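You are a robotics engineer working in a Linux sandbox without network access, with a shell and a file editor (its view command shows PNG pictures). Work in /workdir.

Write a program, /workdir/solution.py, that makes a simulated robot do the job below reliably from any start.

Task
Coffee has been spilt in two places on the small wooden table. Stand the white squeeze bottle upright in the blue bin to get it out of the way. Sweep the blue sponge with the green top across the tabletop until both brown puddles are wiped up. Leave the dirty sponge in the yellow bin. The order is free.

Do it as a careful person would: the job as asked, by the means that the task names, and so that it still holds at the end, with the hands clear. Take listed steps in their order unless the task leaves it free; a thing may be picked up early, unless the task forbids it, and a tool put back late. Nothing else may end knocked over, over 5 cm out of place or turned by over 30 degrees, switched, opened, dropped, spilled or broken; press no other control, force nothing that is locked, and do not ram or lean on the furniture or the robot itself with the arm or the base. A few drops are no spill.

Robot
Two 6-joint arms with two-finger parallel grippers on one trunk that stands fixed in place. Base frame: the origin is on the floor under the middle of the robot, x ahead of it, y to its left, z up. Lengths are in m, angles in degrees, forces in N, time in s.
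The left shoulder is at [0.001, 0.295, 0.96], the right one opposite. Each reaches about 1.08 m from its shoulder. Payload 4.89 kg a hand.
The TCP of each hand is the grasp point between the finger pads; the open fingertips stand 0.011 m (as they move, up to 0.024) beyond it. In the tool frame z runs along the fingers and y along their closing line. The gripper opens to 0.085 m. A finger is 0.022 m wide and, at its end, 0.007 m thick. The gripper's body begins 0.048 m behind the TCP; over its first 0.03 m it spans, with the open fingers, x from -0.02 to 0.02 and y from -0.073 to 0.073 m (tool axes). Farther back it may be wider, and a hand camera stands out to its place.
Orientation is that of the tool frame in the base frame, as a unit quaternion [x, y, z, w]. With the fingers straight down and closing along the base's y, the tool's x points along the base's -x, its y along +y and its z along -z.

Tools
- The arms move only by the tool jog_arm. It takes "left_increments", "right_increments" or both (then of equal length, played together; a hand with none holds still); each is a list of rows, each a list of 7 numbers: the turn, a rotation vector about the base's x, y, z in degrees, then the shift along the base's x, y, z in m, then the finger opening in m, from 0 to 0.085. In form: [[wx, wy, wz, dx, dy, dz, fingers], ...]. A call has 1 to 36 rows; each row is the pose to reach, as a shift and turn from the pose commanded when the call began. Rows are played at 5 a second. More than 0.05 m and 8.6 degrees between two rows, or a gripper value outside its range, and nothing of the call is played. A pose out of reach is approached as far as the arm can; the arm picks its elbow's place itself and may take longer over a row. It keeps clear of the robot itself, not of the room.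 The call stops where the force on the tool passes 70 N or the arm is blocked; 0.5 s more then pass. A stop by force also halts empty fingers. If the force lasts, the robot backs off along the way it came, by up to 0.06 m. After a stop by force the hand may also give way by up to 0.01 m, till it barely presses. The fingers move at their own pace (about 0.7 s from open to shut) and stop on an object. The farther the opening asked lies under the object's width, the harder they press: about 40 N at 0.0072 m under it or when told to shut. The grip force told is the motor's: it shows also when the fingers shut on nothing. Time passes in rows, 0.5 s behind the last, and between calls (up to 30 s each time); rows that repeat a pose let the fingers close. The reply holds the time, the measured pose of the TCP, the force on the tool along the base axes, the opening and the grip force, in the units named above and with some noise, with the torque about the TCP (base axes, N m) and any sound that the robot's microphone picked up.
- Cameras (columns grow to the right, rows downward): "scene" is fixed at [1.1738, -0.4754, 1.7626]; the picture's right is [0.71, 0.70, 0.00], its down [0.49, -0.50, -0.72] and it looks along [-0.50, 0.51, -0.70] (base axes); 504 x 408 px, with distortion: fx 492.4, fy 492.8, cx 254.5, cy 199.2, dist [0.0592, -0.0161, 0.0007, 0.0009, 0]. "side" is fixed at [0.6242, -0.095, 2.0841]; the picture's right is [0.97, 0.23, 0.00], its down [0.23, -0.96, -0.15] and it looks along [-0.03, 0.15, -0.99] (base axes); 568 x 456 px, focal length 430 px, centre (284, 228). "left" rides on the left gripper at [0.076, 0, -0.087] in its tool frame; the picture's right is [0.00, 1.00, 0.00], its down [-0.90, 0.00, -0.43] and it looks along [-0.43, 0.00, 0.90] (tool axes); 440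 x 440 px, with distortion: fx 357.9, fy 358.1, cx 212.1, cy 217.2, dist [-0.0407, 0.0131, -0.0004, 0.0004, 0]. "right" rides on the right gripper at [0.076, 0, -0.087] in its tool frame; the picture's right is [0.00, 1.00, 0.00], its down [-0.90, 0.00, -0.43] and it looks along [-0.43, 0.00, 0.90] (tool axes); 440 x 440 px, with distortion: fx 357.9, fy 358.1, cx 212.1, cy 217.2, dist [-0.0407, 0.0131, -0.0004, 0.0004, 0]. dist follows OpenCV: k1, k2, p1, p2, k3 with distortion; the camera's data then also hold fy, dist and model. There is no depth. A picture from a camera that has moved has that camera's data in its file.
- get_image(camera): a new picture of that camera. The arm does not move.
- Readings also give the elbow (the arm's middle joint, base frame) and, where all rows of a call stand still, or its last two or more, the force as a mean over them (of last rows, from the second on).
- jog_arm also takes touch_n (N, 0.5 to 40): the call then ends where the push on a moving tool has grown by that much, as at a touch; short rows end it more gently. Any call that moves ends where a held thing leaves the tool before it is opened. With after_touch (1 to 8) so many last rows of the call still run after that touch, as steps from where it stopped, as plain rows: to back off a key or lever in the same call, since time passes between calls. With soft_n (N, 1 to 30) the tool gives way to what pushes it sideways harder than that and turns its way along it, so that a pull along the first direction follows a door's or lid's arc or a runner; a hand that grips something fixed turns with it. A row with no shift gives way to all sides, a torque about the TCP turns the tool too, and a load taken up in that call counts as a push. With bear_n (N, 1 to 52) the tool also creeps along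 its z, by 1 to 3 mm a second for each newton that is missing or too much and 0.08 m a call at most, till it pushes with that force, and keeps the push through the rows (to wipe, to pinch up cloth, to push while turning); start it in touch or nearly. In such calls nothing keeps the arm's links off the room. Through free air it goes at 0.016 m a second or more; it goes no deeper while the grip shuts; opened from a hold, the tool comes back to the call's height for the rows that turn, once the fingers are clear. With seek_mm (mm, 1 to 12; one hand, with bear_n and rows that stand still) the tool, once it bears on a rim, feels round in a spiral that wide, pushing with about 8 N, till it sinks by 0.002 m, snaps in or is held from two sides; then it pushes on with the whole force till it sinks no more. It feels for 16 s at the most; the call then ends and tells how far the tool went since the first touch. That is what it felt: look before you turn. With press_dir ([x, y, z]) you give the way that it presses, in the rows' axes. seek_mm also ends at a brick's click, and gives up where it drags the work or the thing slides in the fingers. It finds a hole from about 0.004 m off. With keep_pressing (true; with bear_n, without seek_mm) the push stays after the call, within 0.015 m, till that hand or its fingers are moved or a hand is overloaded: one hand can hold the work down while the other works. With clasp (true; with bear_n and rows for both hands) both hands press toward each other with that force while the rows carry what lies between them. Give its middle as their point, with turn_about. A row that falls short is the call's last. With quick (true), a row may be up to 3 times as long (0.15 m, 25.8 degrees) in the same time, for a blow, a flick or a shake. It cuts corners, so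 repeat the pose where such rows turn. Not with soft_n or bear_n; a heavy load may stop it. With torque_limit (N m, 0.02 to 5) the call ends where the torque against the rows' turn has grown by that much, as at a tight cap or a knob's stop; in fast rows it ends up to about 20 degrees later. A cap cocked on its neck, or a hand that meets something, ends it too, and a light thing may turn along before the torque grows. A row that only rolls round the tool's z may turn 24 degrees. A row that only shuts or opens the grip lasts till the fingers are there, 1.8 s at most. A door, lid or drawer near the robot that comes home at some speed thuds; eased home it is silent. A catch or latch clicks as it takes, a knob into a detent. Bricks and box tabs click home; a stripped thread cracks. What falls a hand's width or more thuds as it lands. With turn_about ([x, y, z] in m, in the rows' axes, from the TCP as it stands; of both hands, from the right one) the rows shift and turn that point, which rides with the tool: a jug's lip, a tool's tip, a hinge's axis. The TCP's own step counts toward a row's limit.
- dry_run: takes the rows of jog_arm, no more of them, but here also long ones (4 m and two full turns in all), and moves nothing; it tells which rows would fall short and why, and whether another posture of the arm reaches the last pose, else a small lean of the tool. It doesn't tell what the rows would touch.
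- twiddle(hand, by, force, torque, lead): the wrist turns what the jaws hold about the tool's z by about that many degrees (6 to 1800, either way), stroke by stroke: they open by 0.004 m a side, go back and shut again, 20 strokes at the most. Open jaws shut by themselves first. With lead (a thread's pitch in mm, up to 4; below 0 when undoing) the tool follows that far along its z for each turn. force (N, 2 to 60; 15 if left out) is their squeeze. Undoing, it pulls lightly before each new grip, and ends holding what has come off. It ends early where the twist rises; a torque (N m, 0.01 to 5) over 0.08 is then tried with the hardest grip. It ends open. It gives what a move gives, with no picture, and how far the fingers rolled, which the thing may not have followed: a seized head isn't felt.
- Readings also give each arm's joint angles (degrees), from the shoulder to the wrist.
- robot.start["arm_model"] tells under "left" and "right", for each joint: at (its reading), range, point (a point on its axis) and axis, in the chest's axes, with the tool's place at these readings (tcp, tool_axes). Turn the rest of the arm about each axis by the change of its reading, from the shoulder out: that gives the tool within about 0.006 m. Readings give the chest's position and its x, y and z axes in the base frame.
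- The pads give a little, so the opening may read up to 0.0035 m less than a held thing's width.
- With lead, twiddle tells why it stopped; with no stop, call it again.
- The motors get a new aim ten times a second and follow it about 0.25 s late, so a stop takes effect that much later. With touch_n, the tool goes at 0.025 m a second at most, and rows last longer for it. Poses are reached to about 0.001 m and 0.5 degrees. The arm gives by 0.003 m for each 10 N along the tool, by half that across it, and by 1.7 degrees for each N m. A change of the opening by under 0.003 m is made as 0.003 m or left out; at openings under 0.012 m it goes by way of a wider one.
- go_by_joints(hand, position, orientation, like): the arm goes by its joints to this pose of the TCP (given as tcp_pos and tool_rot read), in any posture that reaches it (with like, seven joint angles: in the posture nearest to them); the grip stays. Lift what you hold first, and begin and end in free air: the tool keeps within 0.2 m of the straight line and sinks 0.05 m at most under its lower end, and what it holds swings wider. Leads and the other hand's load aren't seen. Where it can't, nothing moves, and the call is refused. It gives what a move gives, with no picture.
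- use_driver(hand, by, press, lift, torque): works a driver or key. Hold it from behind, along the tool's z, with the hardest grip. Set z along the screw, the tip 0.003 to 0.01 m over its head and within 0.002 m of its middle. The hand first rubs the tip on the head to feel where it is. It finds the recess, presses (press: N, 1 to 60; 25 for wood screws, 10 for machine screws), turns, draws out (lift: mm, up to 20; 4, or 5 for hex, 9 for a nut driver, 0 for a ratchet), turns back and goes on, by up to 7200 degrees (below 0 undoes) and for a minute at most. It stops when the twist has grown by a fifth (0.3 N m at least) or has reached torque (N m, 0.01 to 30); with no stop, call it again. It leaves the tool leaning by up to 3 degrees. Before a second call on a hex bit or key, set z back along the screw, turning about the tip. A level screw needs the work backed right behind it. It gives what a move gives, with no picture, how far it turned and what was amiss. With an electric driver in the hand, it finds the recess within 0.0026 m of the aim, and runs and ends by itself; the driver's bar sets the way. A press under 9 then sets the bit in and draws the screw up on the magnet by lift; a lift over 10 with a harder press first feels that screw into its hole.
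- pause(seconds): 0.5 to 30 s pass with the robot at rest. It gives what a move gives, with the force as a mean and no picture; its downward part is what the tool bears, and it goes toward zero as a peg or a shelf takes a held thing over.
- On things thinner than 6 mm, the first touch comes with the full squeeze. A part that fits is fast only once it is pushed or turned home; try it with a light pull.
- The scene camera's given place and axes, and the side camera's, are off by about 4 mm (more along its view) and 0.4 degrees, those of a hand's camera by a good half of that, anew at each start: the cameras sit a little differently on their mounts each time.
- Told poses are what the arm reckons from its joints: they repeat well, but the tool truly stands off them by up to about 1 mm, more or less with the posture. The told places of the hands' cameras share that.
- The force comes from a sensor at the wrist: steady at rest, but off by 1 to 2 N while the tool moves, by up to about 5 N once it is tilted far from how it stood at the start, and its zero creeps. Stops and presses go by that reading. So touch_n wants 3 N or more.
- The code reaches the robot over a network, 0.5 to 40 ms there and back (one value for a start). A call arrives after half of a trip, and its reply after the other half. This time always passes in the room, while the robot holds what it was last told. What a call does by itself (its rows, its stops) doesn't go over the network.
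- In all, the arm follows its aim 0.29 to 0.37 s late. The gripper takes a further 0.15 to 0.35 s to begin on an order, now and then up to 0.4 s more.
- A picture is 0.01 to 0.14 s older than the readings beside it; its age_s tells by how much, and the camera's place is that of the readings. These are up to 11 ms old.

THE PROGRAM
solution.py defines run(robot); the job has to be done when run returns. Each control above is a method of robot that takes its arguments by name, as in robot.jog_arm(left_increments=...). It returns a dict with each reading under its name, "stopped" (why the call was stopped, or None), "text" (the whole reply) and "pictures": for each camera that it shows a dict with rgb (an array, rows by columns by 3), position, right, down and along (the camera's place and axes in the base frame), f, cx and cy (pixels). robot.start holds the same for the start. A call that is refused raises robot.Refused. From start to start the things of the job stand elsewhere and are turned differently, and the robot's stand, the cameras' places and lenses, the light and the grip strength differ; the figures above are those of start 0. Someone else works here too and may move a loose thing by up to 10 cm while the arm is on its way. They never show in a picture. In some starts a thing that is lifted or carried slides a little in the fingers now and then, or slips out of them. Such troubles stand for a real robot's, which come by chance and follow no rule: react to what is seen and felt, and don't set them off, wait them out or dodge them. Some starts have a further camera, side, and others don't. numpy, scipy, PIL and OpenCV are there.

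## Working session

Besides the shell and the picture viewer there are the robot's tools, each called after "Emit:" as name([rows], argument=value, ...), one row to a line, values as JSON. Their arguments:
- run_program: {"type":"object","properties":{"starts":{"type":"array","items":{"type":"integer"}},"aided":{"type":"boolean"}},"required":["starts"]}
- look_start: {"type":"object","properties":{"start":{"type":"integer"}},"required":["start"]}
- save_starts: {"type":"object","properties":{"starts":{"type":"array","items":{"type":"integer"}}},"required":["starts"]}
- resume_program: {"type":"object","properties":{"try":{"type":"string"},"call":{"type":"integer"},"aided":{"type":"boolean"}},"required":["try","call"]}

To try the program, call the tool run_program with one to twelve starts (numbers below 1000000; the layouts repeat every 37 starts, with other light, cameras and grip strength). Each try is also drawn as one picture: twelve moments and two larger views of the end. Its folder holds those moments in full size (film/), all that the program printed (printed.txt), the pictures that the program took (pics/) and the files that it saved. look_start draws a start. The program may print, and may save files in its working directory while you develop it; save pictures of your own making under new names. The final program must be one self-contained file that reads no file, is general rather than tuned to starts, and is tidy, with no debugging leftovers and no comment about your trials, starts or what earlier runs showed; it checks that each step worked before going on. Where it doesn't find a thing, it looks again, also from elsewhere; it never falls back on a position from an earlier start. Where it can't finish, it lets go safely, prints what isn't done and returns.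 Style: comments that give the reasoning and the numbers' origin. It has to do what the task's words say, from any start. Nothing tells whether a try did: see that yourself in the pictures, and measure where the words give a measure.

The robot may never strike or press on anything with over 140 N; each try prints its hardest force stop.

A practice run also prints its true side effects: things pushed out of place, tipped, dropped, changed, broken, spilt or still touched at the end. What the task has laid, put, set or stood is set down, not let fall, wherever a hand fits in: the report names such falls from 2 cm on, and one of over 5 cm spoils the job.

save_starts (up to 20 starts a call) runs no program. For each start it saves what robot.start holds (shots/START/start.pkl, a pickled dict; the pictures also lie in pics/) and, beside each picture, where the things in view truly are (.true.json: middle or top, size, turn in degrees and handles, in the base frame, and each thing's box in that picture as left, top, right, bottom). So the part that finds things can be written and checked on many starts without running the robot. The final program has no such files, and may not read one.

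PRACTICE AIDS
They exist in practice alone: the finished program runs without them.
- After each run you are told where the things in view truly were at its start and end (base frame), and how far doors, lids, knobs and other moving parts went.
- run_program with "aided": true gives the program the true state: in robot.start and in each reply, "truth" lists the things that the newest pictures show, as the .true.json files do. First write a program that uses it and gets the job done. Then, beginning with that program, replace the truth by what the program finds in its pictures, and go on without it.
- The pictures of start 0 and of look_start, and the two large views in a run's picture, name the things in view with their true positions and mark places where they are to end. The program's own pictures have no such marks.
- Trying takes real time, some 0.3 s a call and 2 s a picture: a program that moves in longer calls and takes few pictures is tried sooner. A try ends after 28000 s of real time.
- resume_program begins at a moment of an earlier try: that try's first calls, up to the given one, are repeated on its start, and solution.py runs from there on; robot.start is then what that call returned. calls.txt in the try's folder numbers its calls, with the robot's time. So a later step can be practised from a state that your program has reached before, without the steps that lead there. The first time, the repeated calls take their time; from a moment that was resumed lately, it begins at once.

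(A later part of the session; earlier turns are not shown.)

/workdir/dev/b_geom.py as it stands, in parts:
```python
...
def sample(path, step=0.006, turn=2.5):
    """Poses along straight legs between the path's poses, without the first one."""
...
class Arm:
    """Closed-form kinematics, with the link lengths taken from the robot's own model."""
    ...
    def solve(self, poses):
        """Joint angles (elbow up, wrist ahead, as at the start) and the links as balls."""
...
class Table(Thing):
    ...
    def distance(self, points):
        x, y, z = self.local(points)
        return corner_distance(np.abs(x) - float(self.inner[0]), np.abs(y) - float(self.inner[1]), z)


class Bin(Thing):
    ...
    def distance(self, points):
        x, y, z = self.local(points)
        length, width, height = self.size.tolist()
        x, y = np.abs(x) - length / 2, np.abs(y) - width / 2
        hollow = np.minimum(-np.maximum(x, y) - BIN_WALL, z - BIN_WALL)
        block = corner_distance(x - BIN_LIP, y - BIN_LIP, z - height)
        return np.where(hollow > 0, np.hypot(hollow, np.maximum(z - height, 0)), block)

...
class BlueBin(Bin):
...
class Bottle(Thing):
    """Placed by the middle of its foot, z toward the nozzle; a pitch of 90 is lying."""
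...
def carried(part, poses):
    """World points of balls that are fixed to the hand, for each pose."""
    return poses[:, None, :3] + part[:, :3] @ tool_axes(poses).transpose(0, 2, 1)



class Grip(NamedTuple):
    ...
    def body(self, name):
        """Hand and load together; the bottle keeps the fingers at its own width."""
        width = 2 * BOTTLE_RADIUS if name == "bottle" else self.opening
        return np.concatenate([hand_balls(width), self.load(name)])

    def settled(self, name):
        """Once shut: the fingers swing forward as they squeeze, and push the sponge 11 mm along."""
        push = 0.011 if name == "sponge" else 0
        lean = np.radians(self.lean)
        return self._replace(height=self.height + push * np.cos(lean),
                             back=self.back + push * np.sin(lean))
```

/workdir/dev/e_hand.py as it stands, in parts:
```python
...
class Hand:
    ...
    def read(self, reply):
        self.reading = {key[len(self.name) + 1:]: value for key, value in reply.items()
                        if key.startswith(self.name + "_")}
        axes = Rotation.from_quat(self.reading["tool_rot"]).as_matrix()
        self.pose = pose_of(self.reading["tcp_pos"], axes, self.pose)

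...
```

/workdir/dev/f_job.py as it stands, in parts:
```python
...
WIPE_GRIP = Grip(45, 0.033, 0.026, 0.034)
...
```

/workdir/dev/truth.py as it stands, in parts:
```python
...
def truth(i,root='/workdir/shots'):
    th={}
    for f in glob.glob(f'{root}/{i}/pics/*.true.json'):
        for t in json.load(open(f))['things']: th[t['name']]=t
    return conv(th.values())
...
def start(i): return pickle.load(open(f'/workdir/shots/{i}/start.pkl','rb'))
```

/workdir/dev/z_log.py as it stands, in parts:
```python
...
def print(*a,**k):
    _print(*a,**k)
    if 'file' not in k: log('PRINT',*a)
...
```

View /workdir/dev/v.png

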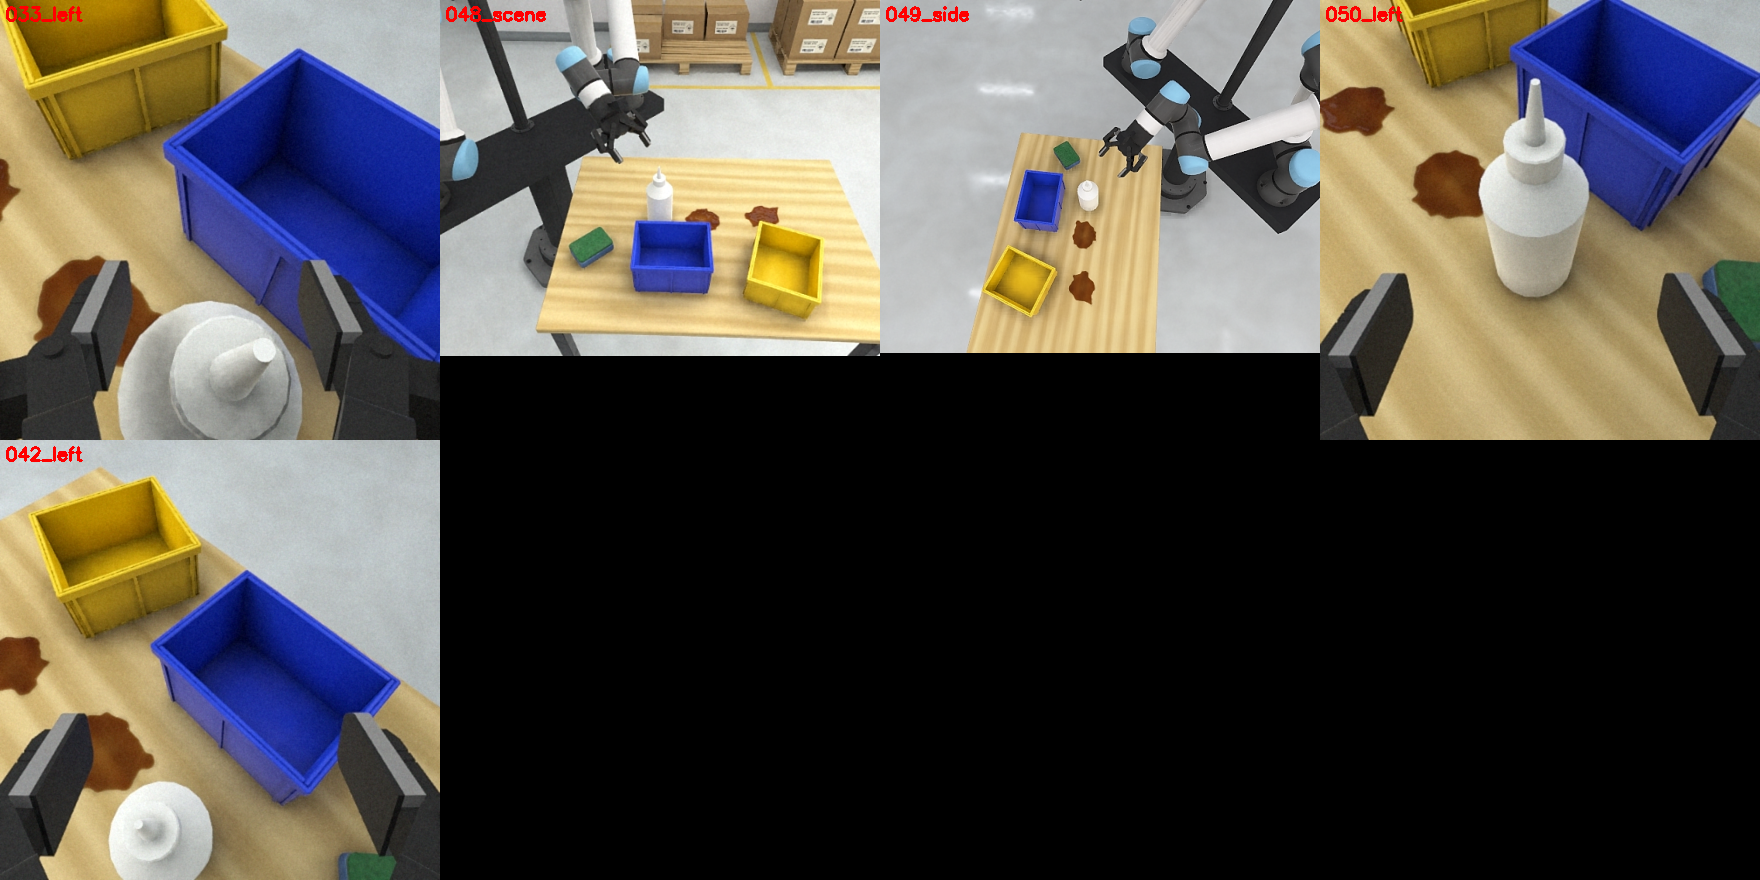

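```bash
cd /workdir/dev && cat > t_8.py <<'EOF'
import sys,time; sys.path.insert(0,'/workdir/dev')
exec(''.join(open('/workdir/dev/'+f).read() for f in('a_head.py','b_geom.py','c_view.py','d_world.py','e_hand.py','f_job.py')))
from truth import *
T=truth(8); B=BlueBin(T['blue']); arm=Arm(start(8),'right'); body=WIPE_GRIP.settled('sponge').body('sponge'); bo=Bottle([.757,-.239,.904,0,0])
def chk(n,a,b):
    P=sample([np.array(a,float),np.array(b,float)]); d=B.distance(carried(body,P))-body[:,3]; i,j=np.unravel_index(d.argmin(),d.shape)
    _,l,r=arm.solve(P); print(n,'hand',d.min().round(4),'at',i,len(P),body[j].round(3),'arm',(B.distance(l)-r).min().round(3),'bottle',(bo.distance(l)-r).min().round(3))
o=[45,45,0]
chk('to1',[.458,-.131,.97,78,45,0],[.687,-.065,.971]+o)
chk('s1',[.687,-.065,.938]+o,[.768,.016,.938]+o)
chk('s2',[.673,-.034,.938]+o,[.753,.047,.938]+o)
chk('to3',[.753,.047,.971]+o,[.752,-.045,.971]+o)
chk('d3',[.752,-.045,.971]+o,[.752,-.045,.938]+o)
chk('s3',[.752,-.045,.938]+o,[.786,-.011,.938]+o)
chk('to4',[.786,-.011,.971]+o,[.701,.006,.971]+o)
EOF
python3 t_8.py; cd ..; sed -n 50,70p runs/011_start8/calls.txt | paste -sd' '; python3 dev/sheet.py 3 'runs/011_start8/film/0[5-7]*.png'; ls runs/011_start8/film
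```

```text
to1 hand 0.0135 at 39 40 [-0.014  0.068 -0.074  0.   ] arm 0.102 bottle 0.13
s1 hand 0.0093 at 7 20 [-0.014  0.068 -0.074  0.   ] arm 0.007 bottle 0.062
s2 hand 0.0412 at 1 19 [ 0.014  0.068 -0.074  0.   ] arm 0.003 bottle 0.063
to3 hand 0.0127 at 15 16 [-0.014  0.061 -0.079  0.   ] arm 0.03 bottle 0.068
d3 hand 0.0039 at 3 6 [-0.014  0.042 -0.095  0.   ] arm 0.042 bottle 0.072
s3 hand 0.0073 at 0 9 [-0.014  0.042 -0.095  0.   ] arm 0.004 bottle 0.058
to4 hand 0.0345 at 0 15 [-0.056  0.016 -0.112  0.   ] arm 0.033 bottle 0.066
50 99.6 s jog_arm 51 102.0 s jog_arm 52 103.7 s jog_arm 53 107.0 s jog_arm 54 110.2 s jog_arm 55 114.2 s jog_arm 56 116.0 s jog_arm 57 119.1 s jog_arm 58 123.2 s jog_arm 59 125.0 s jog_arm 60 128.1 s jog_arm 61 131.0 s jog_arm 62 132.7 s jog_arm 63 135.9 s jog_arm 64 139.2 s jog_arm 65 142.2 s jog_arm 66 142.2 s get_image 67 142.2 s get_image 68 142.2 s get_image 69 149.2 s jog_arm 70 155.1 s jog_arm
00_0s.png
01_20s.png
02_39s.png
03_52s.png
04_67s.png
05_88s.png
06_100s.png
07_131s.png
08_155s.png
09_194s.png
10_209s.png
11_232s.png
```

```bash
cd /workdir/dev && wc -l *.py && cat a_head.py b_geom.py
```

```text
    41 a_head.py
   357 b_geom.py
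   135 c_view.py
    38 colors.py
    61 core0.py
   135 d_world.py
    23 e1.py
    46 e2.py
    28 e3.py
    34 e4.py
    31 e5.py
    30 e6.py
   305 e_hand.py
     8 ends.py
   409 f_job.py
    67 mock.py
    14 mont.py
     7 sheet.py
    30 study1.py
    15 t_8.py
    40 t_fit.py
    17 t_ov.py
    13 t_pole.py
    22 t_vis.py
    16 t_w.py
     8 t_x1.py
    18 truth.py
    27 vis0.py
    35 x1.py
    50 z_log.py
  2060 total
"""Stand the bottle in the blue bin, wipe up both puddles, leave the sponge in the yellow bin.

Things are found by fitting their known shapes to colour evidence in the pictures.  Every move is
checked beforehand against the arm's reach and a solid model of hand, arm and things, because the
bins stand at the edge of the reach and are hardly wider than the hand.

Units are m, N and degrees.  A hand pose is (x, y, z, heading, lean, roll): heading is where the
camera side of the upright hand faces, lean tips the fingers toward the heading (camera on top)
or, if negative, away from it (camera below), and roll turns the hand about the heading.
"""
from typing import NamedTuple

import cv2
import numpy as np
from scipy import ndimage
from scipy.sparse.csgraph import dijkstra
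from scipy.spatial import cKDTree
from scipy.spatial.transform import Rotation

# Sizes of the furniture and the things, measured in rectified close-ups.
TABLE_Z = 0.9
TABLE_SIZE = np.array([0.8, 0.56])
BLUE_SIZE = np.array([0.17, 0.12, 0.11])
YELLOW_SIZE = np.array([0.16, 0.14, 0.09])
BIN_WALL = 0.0045                  # walls and floor
BIN_LIP = 0.003                    # the rim and the ribs stand out by this much
SPONGE_SIZE = np.array([0.094, 0.064, 0.032])
# (height, radius) along the bottle: body, shoulder, cap, nozzle.
BOTTLE_PROFILE = [(0.0, 0.031), (0.004, 0.034), (0.118, 0.034), (0.143, 0.016), (0.164, 0.016),
                  (0.164, 0.0055), (0.2, 0.002)]
BOTTLE_RADIUS = 0.034
BOTTLE_SHOULDER = 0.145            # fingers must keep the body's full width clear up to here

OPEN = 0.085
UP = np.array([0.0, 0.0, 1.0])
HANDS = ("left", "right")


class Trouble(Exception):
    """A step did not work out; the caller looks again and decides what is next."""


# ------------------------------------------------------------------------------------ geometry

def unit(v):
    return v / np.maximum(np.linalg.norm(v, axis=-1, keepdims=True), 1e-12)


def wrap(angle, period=360.0):
    return (angle + period / 2) % period - period / 2


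def level(azimuth):
    """Level unit vector(s) at this azimuth."""
    a = np.radians(azimuth)
    return np.stack([np.cos(a), np.sin(a), np.zeros_like(a)], -1)


def azimuth_of(v):
    return np.degrees(np.arctan2(v[..., 1], v[..., 0]))


def grid(*axes):
    """All combinations of the axes' values, one per row."""
    return np.stack(np.meshgrid(*axes, indexing="ij"), -1).reshape(-1, len(axes)).astype(float)


def tool_axes(pose):
    """Rotation matrices of hand poses; their columns are the tool's x, y and z."""
    pose = np.asarray(pose, float)
    ahead = level(pose[..., 3])
    lean, roll = np.radians(pose[..., 4:5]), np.radians(pose[..., 5:6])
    up = UP * np.cos(roll) + np.cross(ahead, UP) * np.sin(roll)
    x = ahead * np.cos(lean) + up * np.sin(lean)
    z = ahead * np.sin(lean) - up * np.cos(lean)
    return np.stack([x, np.cross(z, x), z], -1)


def pose_of(position, axes, near):
    """The pose with these tool axes whose angles lie nearest to those of the pose `near`."""
    pose = np.concatenate([position, near[3:]]).astype(float)
    for _ in range(6):                             # Newton steps on the three angles
        now = tool_axes(pose)
        miss = Rotation.from_matrix(axes @ now.T).as_rotvec(degrees=True)
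        turns = np.stack([UP, now[:, 1], level(pose[3])], 1)
        pose[3:] += np.linalg.lstsq(turns, miss, rcond=1e-2)[0]
    return pose


def shifted(pose, shift):
    """Pose(s) moved by a vector, not turned."""
    shift = np.asarray(shift, float)
    return pose + np.concatenate([shift, np.zeros_like(shift)], -1)


def effort(a, b):
    """How far apart two poses are, in m; 400 degrees of turning count as much as a metre."""
    return np.linalg.norm((b - a) * [1, 1, 1, 0.0025, 0.0025, 0.0025], axis=-1)


def sample(path, step=0.006, turn=2.5):
    """Poses along straight legs between the path's poses, without the first one."""
    legs = []
    for a, b in zip(path[:-1], path[1:]):
        n = max(np.linalg.norm((b - a)[:3]) / step, np.abs((b - a)[3:]).sum() / turn, 1)
        legs.append(np.linspace(a, b, int(np.ceil(n - 1e-6)) + 1)[1:])
    return np.concatenate(legs)


def box_skin(low, high, gap=0.009):
    """Points on a box's surface; the gap is under a bin wall's thickness plus two margins."""
    points = grid(*[np.linspace(a, b, int(np.ceil((b - a) / gap)) + 1) for a, b in zip(low, high)])
    return points[(np.isclose(points, low) | np.isclose(points, high)).any(1)]


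def balls(points, radius=0.0):
    return np.column_stack([points, np.broadcast_to(radius, len(points))])


def corner_distance(*excess):
    """Signed distance from a solid, given how far a point lies beyond each of its face pairs."""
    outside = np.sqrt(sum(np.maximum(e, 0) ** 2 for e in excess))
    return outside + np.minimum(np.maximum.reduce(excess), 0)


def fingertip(opening):
    """How far the tips stand beyond the TCP: the linkage swings them forward as it shuts."""
    return np.interp(opening, [0, 0.036, 0.05, 0.062, 0.075, OPEN],
                     [0.0245, 0.023, 0.021, 0.0186, 0.0148, 0.011])


def hand_balls(opening):
    """The hand as rows (x, y, z, radius) in the tool frame, after pictures from the other hand."""
    tip, half = fingertip(opening), opening / 2
    knuckle = np.array([0, half + 0.031, tip - 0.046])
    top = np.array([0, 0.068, np.interp(opening, [0, 0.055, OPEN], [-0.066, -0.079, -0.089])])
    root = np.array([0, half + 0.011, tip - 0.042])
    finger = [box_skin([-0.011, half, tip - 0.038], [0.011, half + 0.007, tip], 0.011),
              box_skin([-0.008, half + 0.007, tip - 0.038], [0.008, half + 0.013, tip - 0.007],
                       0.016)]
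    for a, b, width in ((root, knuckle, 0.014), (knuckle, top, 0.014),
                        (top, np.array([0, 0.035, -0.1]), 0.014),
                        (root, np.array([0, 0.02, -0.07]), 0.02)):
        line = np.linspace(a, b, int(np.linalg.norm(b - a) / 0.009) + 2)
        finger += [line + [x, 0, 0] for x in np.linspace(-width, width, 4)]
    finger = np.concatenate(finger)
    rigid = [box_skin([-0.02, -0.02, -0.1], [0.02, 0.02, -0.048], 0.013),        # palm
             box_skin([-0.056, -0.016, -0.122], [-0.034, 0.016, -0.082], 0.011)]  # box at the back
    ring = 0.038 * level(np.arange(0, 360, 20.0))
    rigid += [ring - [0, 0, depth] for depth in (0.099, 0.112)]
    camera = [[0.081, y, -0.098, 0.019] for y in (-0.006, 0.006)] + [[0.053, 0, -0.113, 0.012]]
    flange = [[0, 0, -depth, 0.04] for depth in np.arange(0.13, 0.22, 0.02)]
    return np.concatenate([balls(np.concatenate([finger, finger * [1, -1, 1]] + rigid)),
                           camera, flange])


UPPER_ARM_BALLS = 11               # the first two tubes in Arm.solve


class Arm:
    """Closed-form kinematics, with the link lengths taken from the robot's own model."""

    def __init__(self, start, hand):
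        model = start["arm_model"][hand]
        point, axis = np.array(model["point"]), np.array(model["axis"])
        self.side = 1.0 if hand == "left" else -1.0    # the arms mirror each other
        self.base = point[0] + start["chest position"]
        self.upper = np.linalg.norm(np.cross(point[3] - point[1], axis[1]))
        self.fore = np.linalg.norm(np.cross(point[4] - point[3], axis[1]))
        self.inset = abs((point[1] - point[0]) @ axis[1])
        self.offset = abs((point[6] - point[0]) @ axis[1])
        self.wrist = abs((point[6] - point[4]) @ axis[5])
        self.tool = abs((model["tcp"] - point[5]) @ axis[6])
        # Keep 3 degrees off the stops, and away from the straight elbow and the straight wrist,
        # where a joint would have to race to follow the tool.
        self.low, self.high = (np.array(model["range"])[[0, 1, 3, 4, 5, 6]] + [3, -3]).T
        self.low[2], self.low[4], self.high[4] = 10, 20, 160

    def solve(self, poses):
        """Joint angles (elbow up, wrist ahead, as at the start) and the links as balls."""
        axes = tool_axes(poses)
        x, z = axes[..., 0], axes[..., 2]
        centre = poses[:, :3] - self.tool * z - self.base
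        radius = np.maximum(np.hypot(centre[:, 0], centre[:, 1]), self.offset)
        pan = azimuth_of(centre) + self.side * np.degrees(np.arcsin(self.offset / radius))
        out, across = level(pan), level(pan + 90)
        link = unit(np.cross(z, across))
        end = centre - self.wrist * link
        reach, height = (end * out).sum(1), end[:, 2]
        bend = np.arccos(np.clip((reach ** 2 + height ** 2 - self.upper ** 2 - self.fore ** 2)
                                 / (2 * self.upper * self.fore), -1, 1))
        lift = np.arctan2(reach, height) - np.arctan2(self.fore * np.sin(bend),
                                                      self.upper + self.fore * np.cos(bend))
        pitch = lift + bend + np.arctan2(link[:, 2], (link * out).sum(1))
        yaw = np.pi / 2 + self.side * np.arcsin(np.clip((z * across).sum(1), -1, 1))
        spin = self.side * np.arctan2((np.cross(link, x) * z).sum(1), -(link * x).sum(1))
        joints = np.column_stack([-self.side * pan, np.degrees([lift, bend, pitch, yaw, spin]).T])

        inward = -self.side * across
        elbow = self.upper * (out * np.sin(lift)[:, None] + UP * np.cos(lift)[:, None])
        tubes = [(self.inset * inward, elbow + self.inset * inward, 0.062, 7),
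                 (elbow + 0.16 * inward, elbow, 0.068, 4),
                 (elbow, end - self.offset * inward, 0.048, 11),
                 (end - (self.offset + 0.02) * inward, end, 0.046, 6),
                 (end - 0.025 * link, centre, 0.046, 5),
                 (centre - 0.025 * z, centre + 0.02 * z, 0.046, 2)]
        points = np.concatenate([np.linspace(a, b, n, axis=1) for a, b, _, n in tubes], 1)
        radii = np.concatenate([[r] * n for _, _, r, n in tubes])
        return joints, points + self.base, radii

    def within(self, joints):
        return ((joints >= self.low) & (joints <= self.high)).all(1)

    def reaches(self, poses):
        return self.within(self.solve(poses)[0])

    def unwound(self, poses):
        """The same poses, with headings counted the way the wrist has to turn to get there."""
        poses = np.array(poses, float)
        joints = self.solve(poses)[0]
        natural = 180 + self.side * (joints[:, 5] - joints[:, 0])
        poses[:, 3] = natural + wrap(poses[:, 3] - natural)
        return poses


def slab(size, heights, chamfer=0.0):
    """Corners of an upright box, with its four upright edges cut off by the chamfer."""
    signs = grid([-1, 1], [-1, 1])
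    plan = np.unique([s * (size[:2] / 2 - cut) for s in signs for cut in np.eye(2) * chamfer], axis=0)
    return np.array([[x, y, z] for x, y in plan for z in heights])


def rings(profile):
    """Points round the z axis at each (height, radius)."""
    return np.concatenate([r * level(np.arange(0, 360, 15.0)) + z * UP for z, r in profile])


def thing_axes(places):
    return Rotation.from_euler("ZY", places[..., 3:], degrees=True).as_matrix()


class Thing:
    """A solid at a place (x, y, z, yaw, pitch); `outline` lists the corners of its convex parts."""

    def __init__(self, place):
        self.place = np.array(place, float)
        self.at = self.place[:3]
        self.yaw, self.pitch = self.place[3:]
        self.axes = thing_axes(self.place)

    def local(self, points):
        """Coordinates in the thing's own frame, as three arrays."""
        inner = (points.reshape(-1, 3) - self.at).astype(np.float32)
        return (self.axes.T.astype(np.float32) @ inner.T).reshape((3,) + points.shape[:-1])

    def world(self, points):
        return self.at + np.asarray(points) @ self.axes.T

    def foot(self):
        return np.array([*self.at[:2], TABLE_Z])

    def corners(self):
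        return self.world(np.concatenate(self.outline))

    def room(self, points):
        """How far points lie inside the table's edge or a bin's walls, seen from above."""
        x, y, _ = self.local(points)
        return np.minimum(self.inner[0] - np.abs(x), self.inner[1] - np.abs(y))

    @staticmethod
    def rest_height(pitch):
        return TABLE_Z


class Table(Thing):
    """Placed by the middle of its top."""
    outline = [slab(TABLE_SIZE, [0, -0.02])]
    inner = TABLE_SIZE / 2
    stances = grid(np.arange(0, 180, 15), [0])         # the yaws and pitches to search through

    def distance(self, points):
        x, y, z = self.local(points)
        return corner_distance(np.abs(x) - float(self.inner[0]), np.abs(y) - float(self.inner[1]), z)


class Bin(Thing):
    """Placed by the middle of its foot, x along its length."""
    stances = Table.stances

    def distance(self, points):
        x, y, z = self.local(points)
        length, width, height = self.size.tolist()
        x, y = np.abs(x) - length / 2, np.abs(y) - width / 2
        hollow = np.minimum(-np.maximum(x, y) - BIN_WALL, z - BIN_WALL)
        block = corner_distance(x - BIN_LIP, y - BIN_LIP, z - height)
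        return np.where(hollow > 0, np.hypot(hollow, np.maximum(z - height, 0)), block)

    def lift_for(self, points, radii, margin):
        """How far each set of balls has to rise to keep a margin from the rim and the floor."""
        room, reach = self.room(points), radii + margin
        over_wall = (room < reach) & (room > -BIN_WALL - BIN_LIP - reach)
        ground = TABLE_Z + np.where(over_wall, self.size[2], BIN_WALL)
        return (ground + reach - points[..., 2]).max(-1)


class BlueBin(Bin):
    size = BLUE_SIZE
    outline = [slab(size, [0, size[2]]), slab(size + 2 * BIN_LIP, size[2] - np.array([0, 0.01]))]
    inner = size[:2] / 2 - BIN_WALL


class YellowBin(Bin):
    size = YELLOW_SIZE
    outline = [slab(size, [0, size[2]]), slab(size + 2 * BIN_LIP, size[2] - np.array([0, 0.01]))]
    inner = size[:2] / 2 - BIN_WALL


class Sponge(Thing):
    """Placed by its middle, x along its length."""
    outline = [slab(SPONGE_SIZE, SPONGE_SIZE[2] * np.array([-0.5, 0.5]), 0.005)]
    stances = Table.stances

    def distance(self, points):
        return corner_distance(*[np.abs(c) - s / 2
                                 for c, s in zip(self.local(points), SPONGE_SIZE.tolist())])

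    def skin(self):
        return balls(self.world(box_skin(-SPONGE_SIZE / 2, SPONGE_SIZE / 2, 0.011)))

    @staticmethod
    def rest_height(pitch):
        return TABLE_Z + SPONGE_SIZE[2] / 2


class Bottle(Thing):
    """Placed by the middle of its foot, z toward the nozzle; a pitch of 90 is lying."""
    outline = [rings(BOTTLE_PROFILE[a:b]) for a, b in ((0, 4), (3, 5), (5, 7))]
    stances = np.vstack([[0, 0], grid(np.arange(0, 360, 20), [40, 90])])

    def distance(self, points):
        x, y, z = self.local(points)
        r = np.hypot(x, y)
        return np.minimum.reduce([corner_distance(r - radius, z - top, -z) for radius, top in
                                  ((BOTTLE_RADIUS, BOTTLE_SHOULDER), (0.016, 0.164), (0.005, 0.2))])

    def skin(self):
        foot = rings([(0, BOTTLE_RADIUS), (0, 0.022), (0, 0.01), (0.012, BOTTLE_RADIUS)])
        core = np.outer(np.arange(0.034, 0.12, 0.01), UP)
        return np.concatenate([balls(self.world(foot)), balls(self.world(core), BOTTLE_RADIUS)])

    @staticmethod
    def rest_height(pitch):
        return TABLE_Z + BOTTLE_RADIUS * np.abs(np.sin(np.radians(pitch)))


KINDS = {"table": Table, "blue": BlueBin, "yellow": YellowBin, "bottle": Bottle, "sponge": Sponge}


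def in_hand(skin, pose):
    """A thing's balls in the frame of the hand that grips it at this pose."""
    return balls((skin[:, :3] - pose[:3]) @ tool_axes(pose), skin[:, 3])


def carried(part, poses):
    """World points of balls that are fixed to the hand, for each pose."""
    return poses[:, None, :3] + part[:, :3] @ tool_axes(poses).transpose(0, 2, 1)



class Grip(NamedTuple):
    """How a thing is taken: the hand's lean, and the TCP's place from the middle of its foot."""
    lean: float
    height: float
    back: float
    opening: float

    def poses(self, feet, headings):
        """Hand poses for each pair of a foot's place and a heading."""
        at = feet + self.height * UP - self.back * level(headings)
        return np.column_stack([at, headings, 0 * headings + self.lean, 0 * headings])

    def load(self, name):
        """The thing as balls in the frame of the hand that holds it."""
        pose = self.poses(TABLE_Z * UP, np.zeros(1))[0]
        kind = KINDS[name]
        return in_hand(kind([0, 0, kind.rest_height(0), 0, 0]).skin(), pose)

    def body(self, name):
        """Hand and load together; the bottle keeps the fingers at its own width."""
        width = 2 * BOTTLE_RADIUS if name == "bottle" else self.opening
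        return np.concatenate([hand_balls(width), self.load(name)])

    def settled(self, name):
        """Once shut: the fingers swing forward as they squeeze, and push the sponge 11 mm along."""
        push = 0.011 if name == "sponge" else 0
        lean = np.radians(self.lean)
        return self._replace(height=self.height + push * np.cos(lean),
                             back=self.back + push * np.sin(lean))
```

```bash
cd /workdir/dev && cat c_view.py d_world.py
```

```text
# ------------------------------------------------------------------------------------- pictures

def chroma(rgb):
    """Log ratios red/green and green/blue: they hardly change with brightness or shade."""
    logs = np.log(rgb + 6)                             # the 6 tames the grain in dark pixels
    return logs[..., :2] - logs[..., 1:]


def colour_cast(picture):
    """A camera's tint, read off the grey floor, which is the least yellow of the bright areas."""
    rgb = cv2.blur(picture["rgb"].astype(np.float32), (3, 3))
    tints = chroma(rgb)[(rgb.min(2) > 80) & (rgb.max(2) < 250)]
    tints = tints[(np.abs(tints) < 0.17).all(1)]
    return np.median(tints, 0) if len(tints) > 5000 else np.zeros(2)


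class View:
    """One undistorted picture, with its pixels sorted by colour."""

    def __init__(self, picture, cast):
        self.position = np.array(picture["position"])
        self.axes = np.array([picture[k] for k in ("right", "down", "along")])
        self.focal = np.array([picture["f"], picture.get("fy", picture["f"])])
        self.centre = np.array([picture["cx"], picture["cy"]])
        lens = np.vstack([np.column_stack([np.diag(self.focal), self.centre]), [0, 0, 1]])
        rgb = cv2.undistort(picture["rgb"], lens, np.array(picture.get("dist", [0.0] * 5)))
        rgb = cv2.GaussianBlur(rgb.astype(np.float32), (0, 0), 0.7)
        self.shape = rgb.shape[:2]
        # Typical (red, yellow): white (0, 0), wood (0.1, 0.38), coffee (0.7, 0.9), yellow bin
        # (0.2, 2), blue bin (-0.2, -1.2), sponge (-0.6, 0.4) on top and (-0.25, -0.27) below.
        # The limits lie between these.  Overexposed wood pales, so there a trace of yellow counts.
        red, yellow = np.moveaxis(chroma(rgb) - cast, -1, 0)
        warm = yellow > np.interp(rgb[..., 1], [225, 250], [0.2, 0.07])
        lit = rgb.max(2) > 30
        self.blue = lit & (yellow < -0.5)
        self.yellow = lit & (yellow > 0.68) & (red < 0.4) & (yellow > 0.45 + 1.2 * red)
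        self.green = lit & (red < -0.15) & ~self.blue & ~self.yellow
        self.brown = lit & warm & (red > 0.235) & (yellow < 0.45 + 1.2 * red)
        self.wood = warm & (rgb.max(2) > 60) & (red > -0.05) & (yellow < 0.58) & ~self.brown
        self.white = ~warm & (rgb.min(2) > 70) & (yellow > -0.15) & (np.abs(red) < 0.15)
        self.bluish = yellow < 0.1
        self.ground = None

    def project(self, points):
        """Pixel places and depths of points."""
        inner = (points - self.position) @ self.axes.T
        depth = inner[..., 2]
        return inner[..., :2] / np.maximum(depth, 0.005)[..., None] * self.focal + self.centre, depth

    def room(self, table):
        """How far inside the table's edge each pixel's ray meets the plane of its top."""
        if self.ground is None:
            pixels = grid(np.arange(self.shape[0]), np.arange(self.shape[1]))[:, ::-1]
            rays = balls((pixels - self.centre) / self.focal, 1.0) @ self.axes
            length = (self.position[2] - TABLE_Z) / np.maximum(-rays[:, 2:], 1e-3)
            self.ground = (self.position + rays * length).reshape(self.shape + (3,))
        return table.room(self.ground)

    def rule_out(self, mask):
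        self.white &= ~mask
        self.green &= ~(mask & self.bluish)

    def area(self, thing):
        """How many pixels a thing would cover if the picture had no edge."""
        pixels = self.project(thing.corners())[0].astype(np.float32)
        return cv2.contourArea(cv2.convexHull(pixels)) + 1

    def discs(self, spheres):
        """The pixels that these balls cover."""
        mask = np.zeros(self.shape, np.uint8)
        pixels, depth = self.project(spheres[:, :3])
        for pixel, z, radius in zip(pixels.astype(int).tolist(), depth, spheres[:, 3]):
            if z > radius + 0.015:
                cv2.circle(mask, pixel, int(self.focal[0] * radius / z) + 1, 1, -1)
        return mask > 0

    def silhouettes(self, kind, places):
        """For each place of a thing: the window of the picture that it touches, and its mask."""
        axes = thing_axes(places).transpose(0, 2, 1)
        parts = [self.project(places[:, None, :3] + part @ axes)[0].clip(-3000, 3000)
                 for part in kind.outline]
        every = np.concatenate(parts, 1)
        lows = every.min(1).clip(0, self.shape[::-1]).astype(int)
        highs = (every.max(1) + 2).clip(0, self.shape[::-1]).astype(int)
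        parts = [(16 * (part - lows[:, None])).astype(np.int32) for part in parts]
        for i, ((left, top), (right, bottom)) in enumerate(zip(lows.tolist(), highs.tolist())):
            mask = np.zeros((bottom - top, right - left), np.uint8)
            for part in parts if mask.size else []:
                cv2.fillConvexPoly(mask, cv2.convexHull(part[i]), 1, shift=4)
            yield np.s_[top:bottom, left:right], mask

    def covered(self, thing):
        """The pixels that a thing covers."""
        whole = np.zeros(self.shape, bool)
        window, mask = next(self.silhouettes(type(thing), thing.place[None]))
        whole[window] = mask
        return whole

    def total(self, image, kind, places):
        """The sum of an image over the thing's silhouette, for each place."""
        return np.array([np.vdot(image[window], mask) if mask.size else 0.0
                         for window, mask in self.silhouettes(kind, places)])


def climb(score, kind, place, step):
    """Pattern search over x, y and yaw (and pitch, unless upright), down to 0.4 mm."""
    tilted = [-1, 0, 1] if place[4] else [0]
    turns = [0] if kind is Bottle and not place[4] else [-1, 0, 1]
    moves = grid([-1, 0, 1], [-1, 0, 1], [0], turns, tilted)
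    moves = moves[np.argsort(np.abs(moves).sum(1))][:19]       # staying put comes first
    degrees = 150 if kind is Table else 600                    # per m: moves the far corners alike
    while step > 0.0004:
        places = place + moves * step * [1, 1, 1, degrees, degrees]
        places[:, 2] += kind.rest_height(places[:, 4]) - kind.rest_height(place[4])
        scores = score(places)
        best = scores.argmax()
        place, step = places[best], step if best else step / 2
    return scores[best], place


def search(score, kind, spots):
    """The best place of a thing whose middle stands near one of the spots."""
    def standing(middles, stances):
        places = np.array([[*m[:2], 0, *s] for m in middles for s in stances])
        places[:, :3] -= thing_axes(places) @ np.concatenate(kind.outline).mean(0)
        places[:, 2] = kind.rest_height(places[:, 4])
        return places

    rough = score(standing(spots, kind.stances[:1]))
    places = standing(spots[np.argsort(-rough)[:12]], kind.stances)
    seeds = np.vstack([places[np.argsort(-score(places))[:3]],
                       standing(spots[[rough.argmax()]], kind.stances[:1])])
    return max((climb(score, kind, seed, 0.014) for seed in seeds), key=lambda fit: fit[0])[1]


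# ---------------------------------------------------------------------------------------- world

CELL = 0.0025                      # pitch of the coffee map: two to three pixels of a close look
CLOSE = 0.5                        # only the hands' cameras come this near to the table


class World:
    """What the cameras have shown of the table, the things on it and the coffee."""

    def __init__(self, robot):
        self.robot = robot
        self.hands = [Hand(self, name) for name in HANDS]
        self.hands[0].other, self.hands[1].other = self.hands[::-1]
        pictures = robot.start["pictures"]
        self.casts = {camera: colour_cast(picture) for camera, picture in pictures.items()}
        self.things, self.bias = {}, {}
        self.take_in(pictures)

    def look(self, *hands):
        """Take pictures with the fixed cameras and those of the given hands, and take them in."""
        cameras = [c for c in self.casts if c not in HANDS] + [hand.name for hand in hands]
        self.take_in({c: self.robot.get_image(camera=c)["pictures"][c] for c in cameras})

    def take_in(self, pictures):
        self.views = {c: View(picture, self.casts[c]) for c, picture in pictures.items()}
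        # The robot is grey with light blue caps: it could pass for the bottle or the sponge.
        robot = np.concatenate([hand.shadow() for hand in self.hands])
        for view in self.views.values():
            view.rule_out(view.discs(robot))
        if "table" not in self.things:
            self.locate("table", grid(np.arange(0.3, 1.1, 0.08), np.arange(-0.64, 0.65, 0.08)))
            if "table" not in self.things:
                return
            self.lay_out_map()
        held = [hand.load for hand in self.hands]
        for name in ("blue", "yellow", "bottle", "sponge"):
            if name not in held:
                self.locate(name, self.cells[::12, ::12].reshape(-1, 3))
        for view in self.views.values():
            self.map_coffee(view)

    def evidence(self, view, name):
        """Per pixel: 1 for the thing's colour, -1 for what lies behind it, 0 for what may hide it."""
        if name == "table":
            signs = 1.0 * (view.wood | view.brown) - view.white
        elif name == "bottle":                         # as white as the floor: only its backdrop tells
            backdrop = view.room(self.things["table"]) > 0.012
            if "blue" in self.things:
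                backdrop |= ndimage.binary_erosion(view.covered(self.things["blue"]), iterations=3)
            signs = 1.0 * (view.white & backdrop) - view.wood
        else:
            floor = view.white & (view.room(self.things["table"]) < 0)
            if "bottle" in self.things:
                floor &= ~view.covered(self.things["bottle"])
            colour = {"blue": view.blue, "yellow": view.yellow, "sponge": view.green}[name]
            signs = 1.0 * colour - (view.wood | floor)
        # The blur centres an outline that is a pixel too large or too small.
        return cv2.GaussianBlur(signs.astype(np.float32), (0, 0), 1.2)

    def locate(self, name, spots):
        """Fit a thing to the newest views; forget it if it is plainly gone and nowhere else."""
        kind, known = KINDS[name], self.things.get(name)
        signs = {camera: self.evidence(view, name) for camera, view in self.views.items()}

        def total(camera, image, places):
            return self.views[camera].total(image, kind, places + self.bias.get((camera, name), 0))

        def score(places):
            # Seen from one side, a bottle that lies along the line of sight looks like a standing
            # one, so it has to fit clearly better.
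            return (sum(total(camera, image, places) for camera, image in signs.items())
                    * np.where(places[:, 4] == 0, 1, 0.85))

        def shown(place):
            """Per camera, the share of the thing that shows; and the share that speaks against."""
            shares, pro, contra = {}, 1e-6, 0
            for camera, view in self.views.items():
                yes, no = (total(camera, 1.0 * (s * signs[camera] > 0.4), place[None])[0]
                           for s in (1, -1))
                shares[camera] = yes / view.area(kind(place))
                pro, contra = pro + yes, contra + no
            return shares, contra / (pro + contra)

        def fits(place):
            shares, against = shown(place)
            return max(shares.values()) > 0.2 and against < 0.25

        place = climb(score, kind, known.place, 0.004)[1] if known else None
        if not known or not fits(place) or max(shown(place)[0].values()) < 0.7:
            found = search(score, kind, spots)
            if not known or (fits(found) and score(found[None]) > 1.1 * score(place[None])):
                place = found
        if not fits(place):
            if known and shown(known.place)[1] > 0.4:
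                del self.things[name]
            return
        close = any(share > 0.55 and np.linalg.norm(self.views[camera].position - place[:3]) < CLOSE
                    for camera, share in shown(place)[0].items())
        if known and not close and score(known.place[None]) > 0.95 * score(place[None]):
            return                                     # unmoved: keep what a better view gave
        self.things[name] = kind(place)
        if close or not known:
            # A fixed camera is up to 15 mm off, but always by the same amount.  Noted here, that
            # lets it follow the thing later, when the hand is full.
            for camera, share in shown(place)[0].items():
                if camera not in HANDS and share > 0.6:
                    view, image = self.views[camera], signs[camera]
                    own = climb(lambda places: view.total(image, kind, places), kind, place, 0.004)
                    self.bias[camera, name] = (own[1] - place) * [1, 1, 0, 1, 0]

    def lay_out_map(self):
        axes = [np.arange(-half, half, CELL) for half in Table.inner]
        self.cells = self.things["table"].world(grid(*axes, [0])).reshape(*map(len, axes), 3)
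        self.coffee = np.zeros(self.cells.shape[:2], bool)
        self.seen_from = np.full(self.cells.shape[:2], np.inf)

    def map_coffee(self, view):
        """Each cell of the table top keeps the verdict of the nearest view that showed it."""
        hidden = view.yellow.copy()                    # its shaded edges can look brown
        for name, thing in self.things.items():
            if name != "table":
                hidden |= view.covered(thing)
        bare = (view.wood | view.brown) & ~ndimage.binary_dilation(hidden, iterations=3)
        pixels = view.project(self.cells)[0].astype(np.float32)
        verdict = cv2.remap(bare * (1 + view.brown).astype(np.uint8), pixels, None, cv2.INTER_NEAREST)
        distance = np.linalg.norm(self.cells - view.position, axis=-1)
        better = (verdict > 0) & (distance < self.seen_from)
        self.coffee[better], self.seen_from[better] = verdict[better] == 2, distance[better]

    def uncovered(self):
        """The cells that no thing stands on."""
        return np.all([thing.distance(self.cells) > 0.004
                       for name, thing in self.things.items() if name != "table"], axis=0)
```

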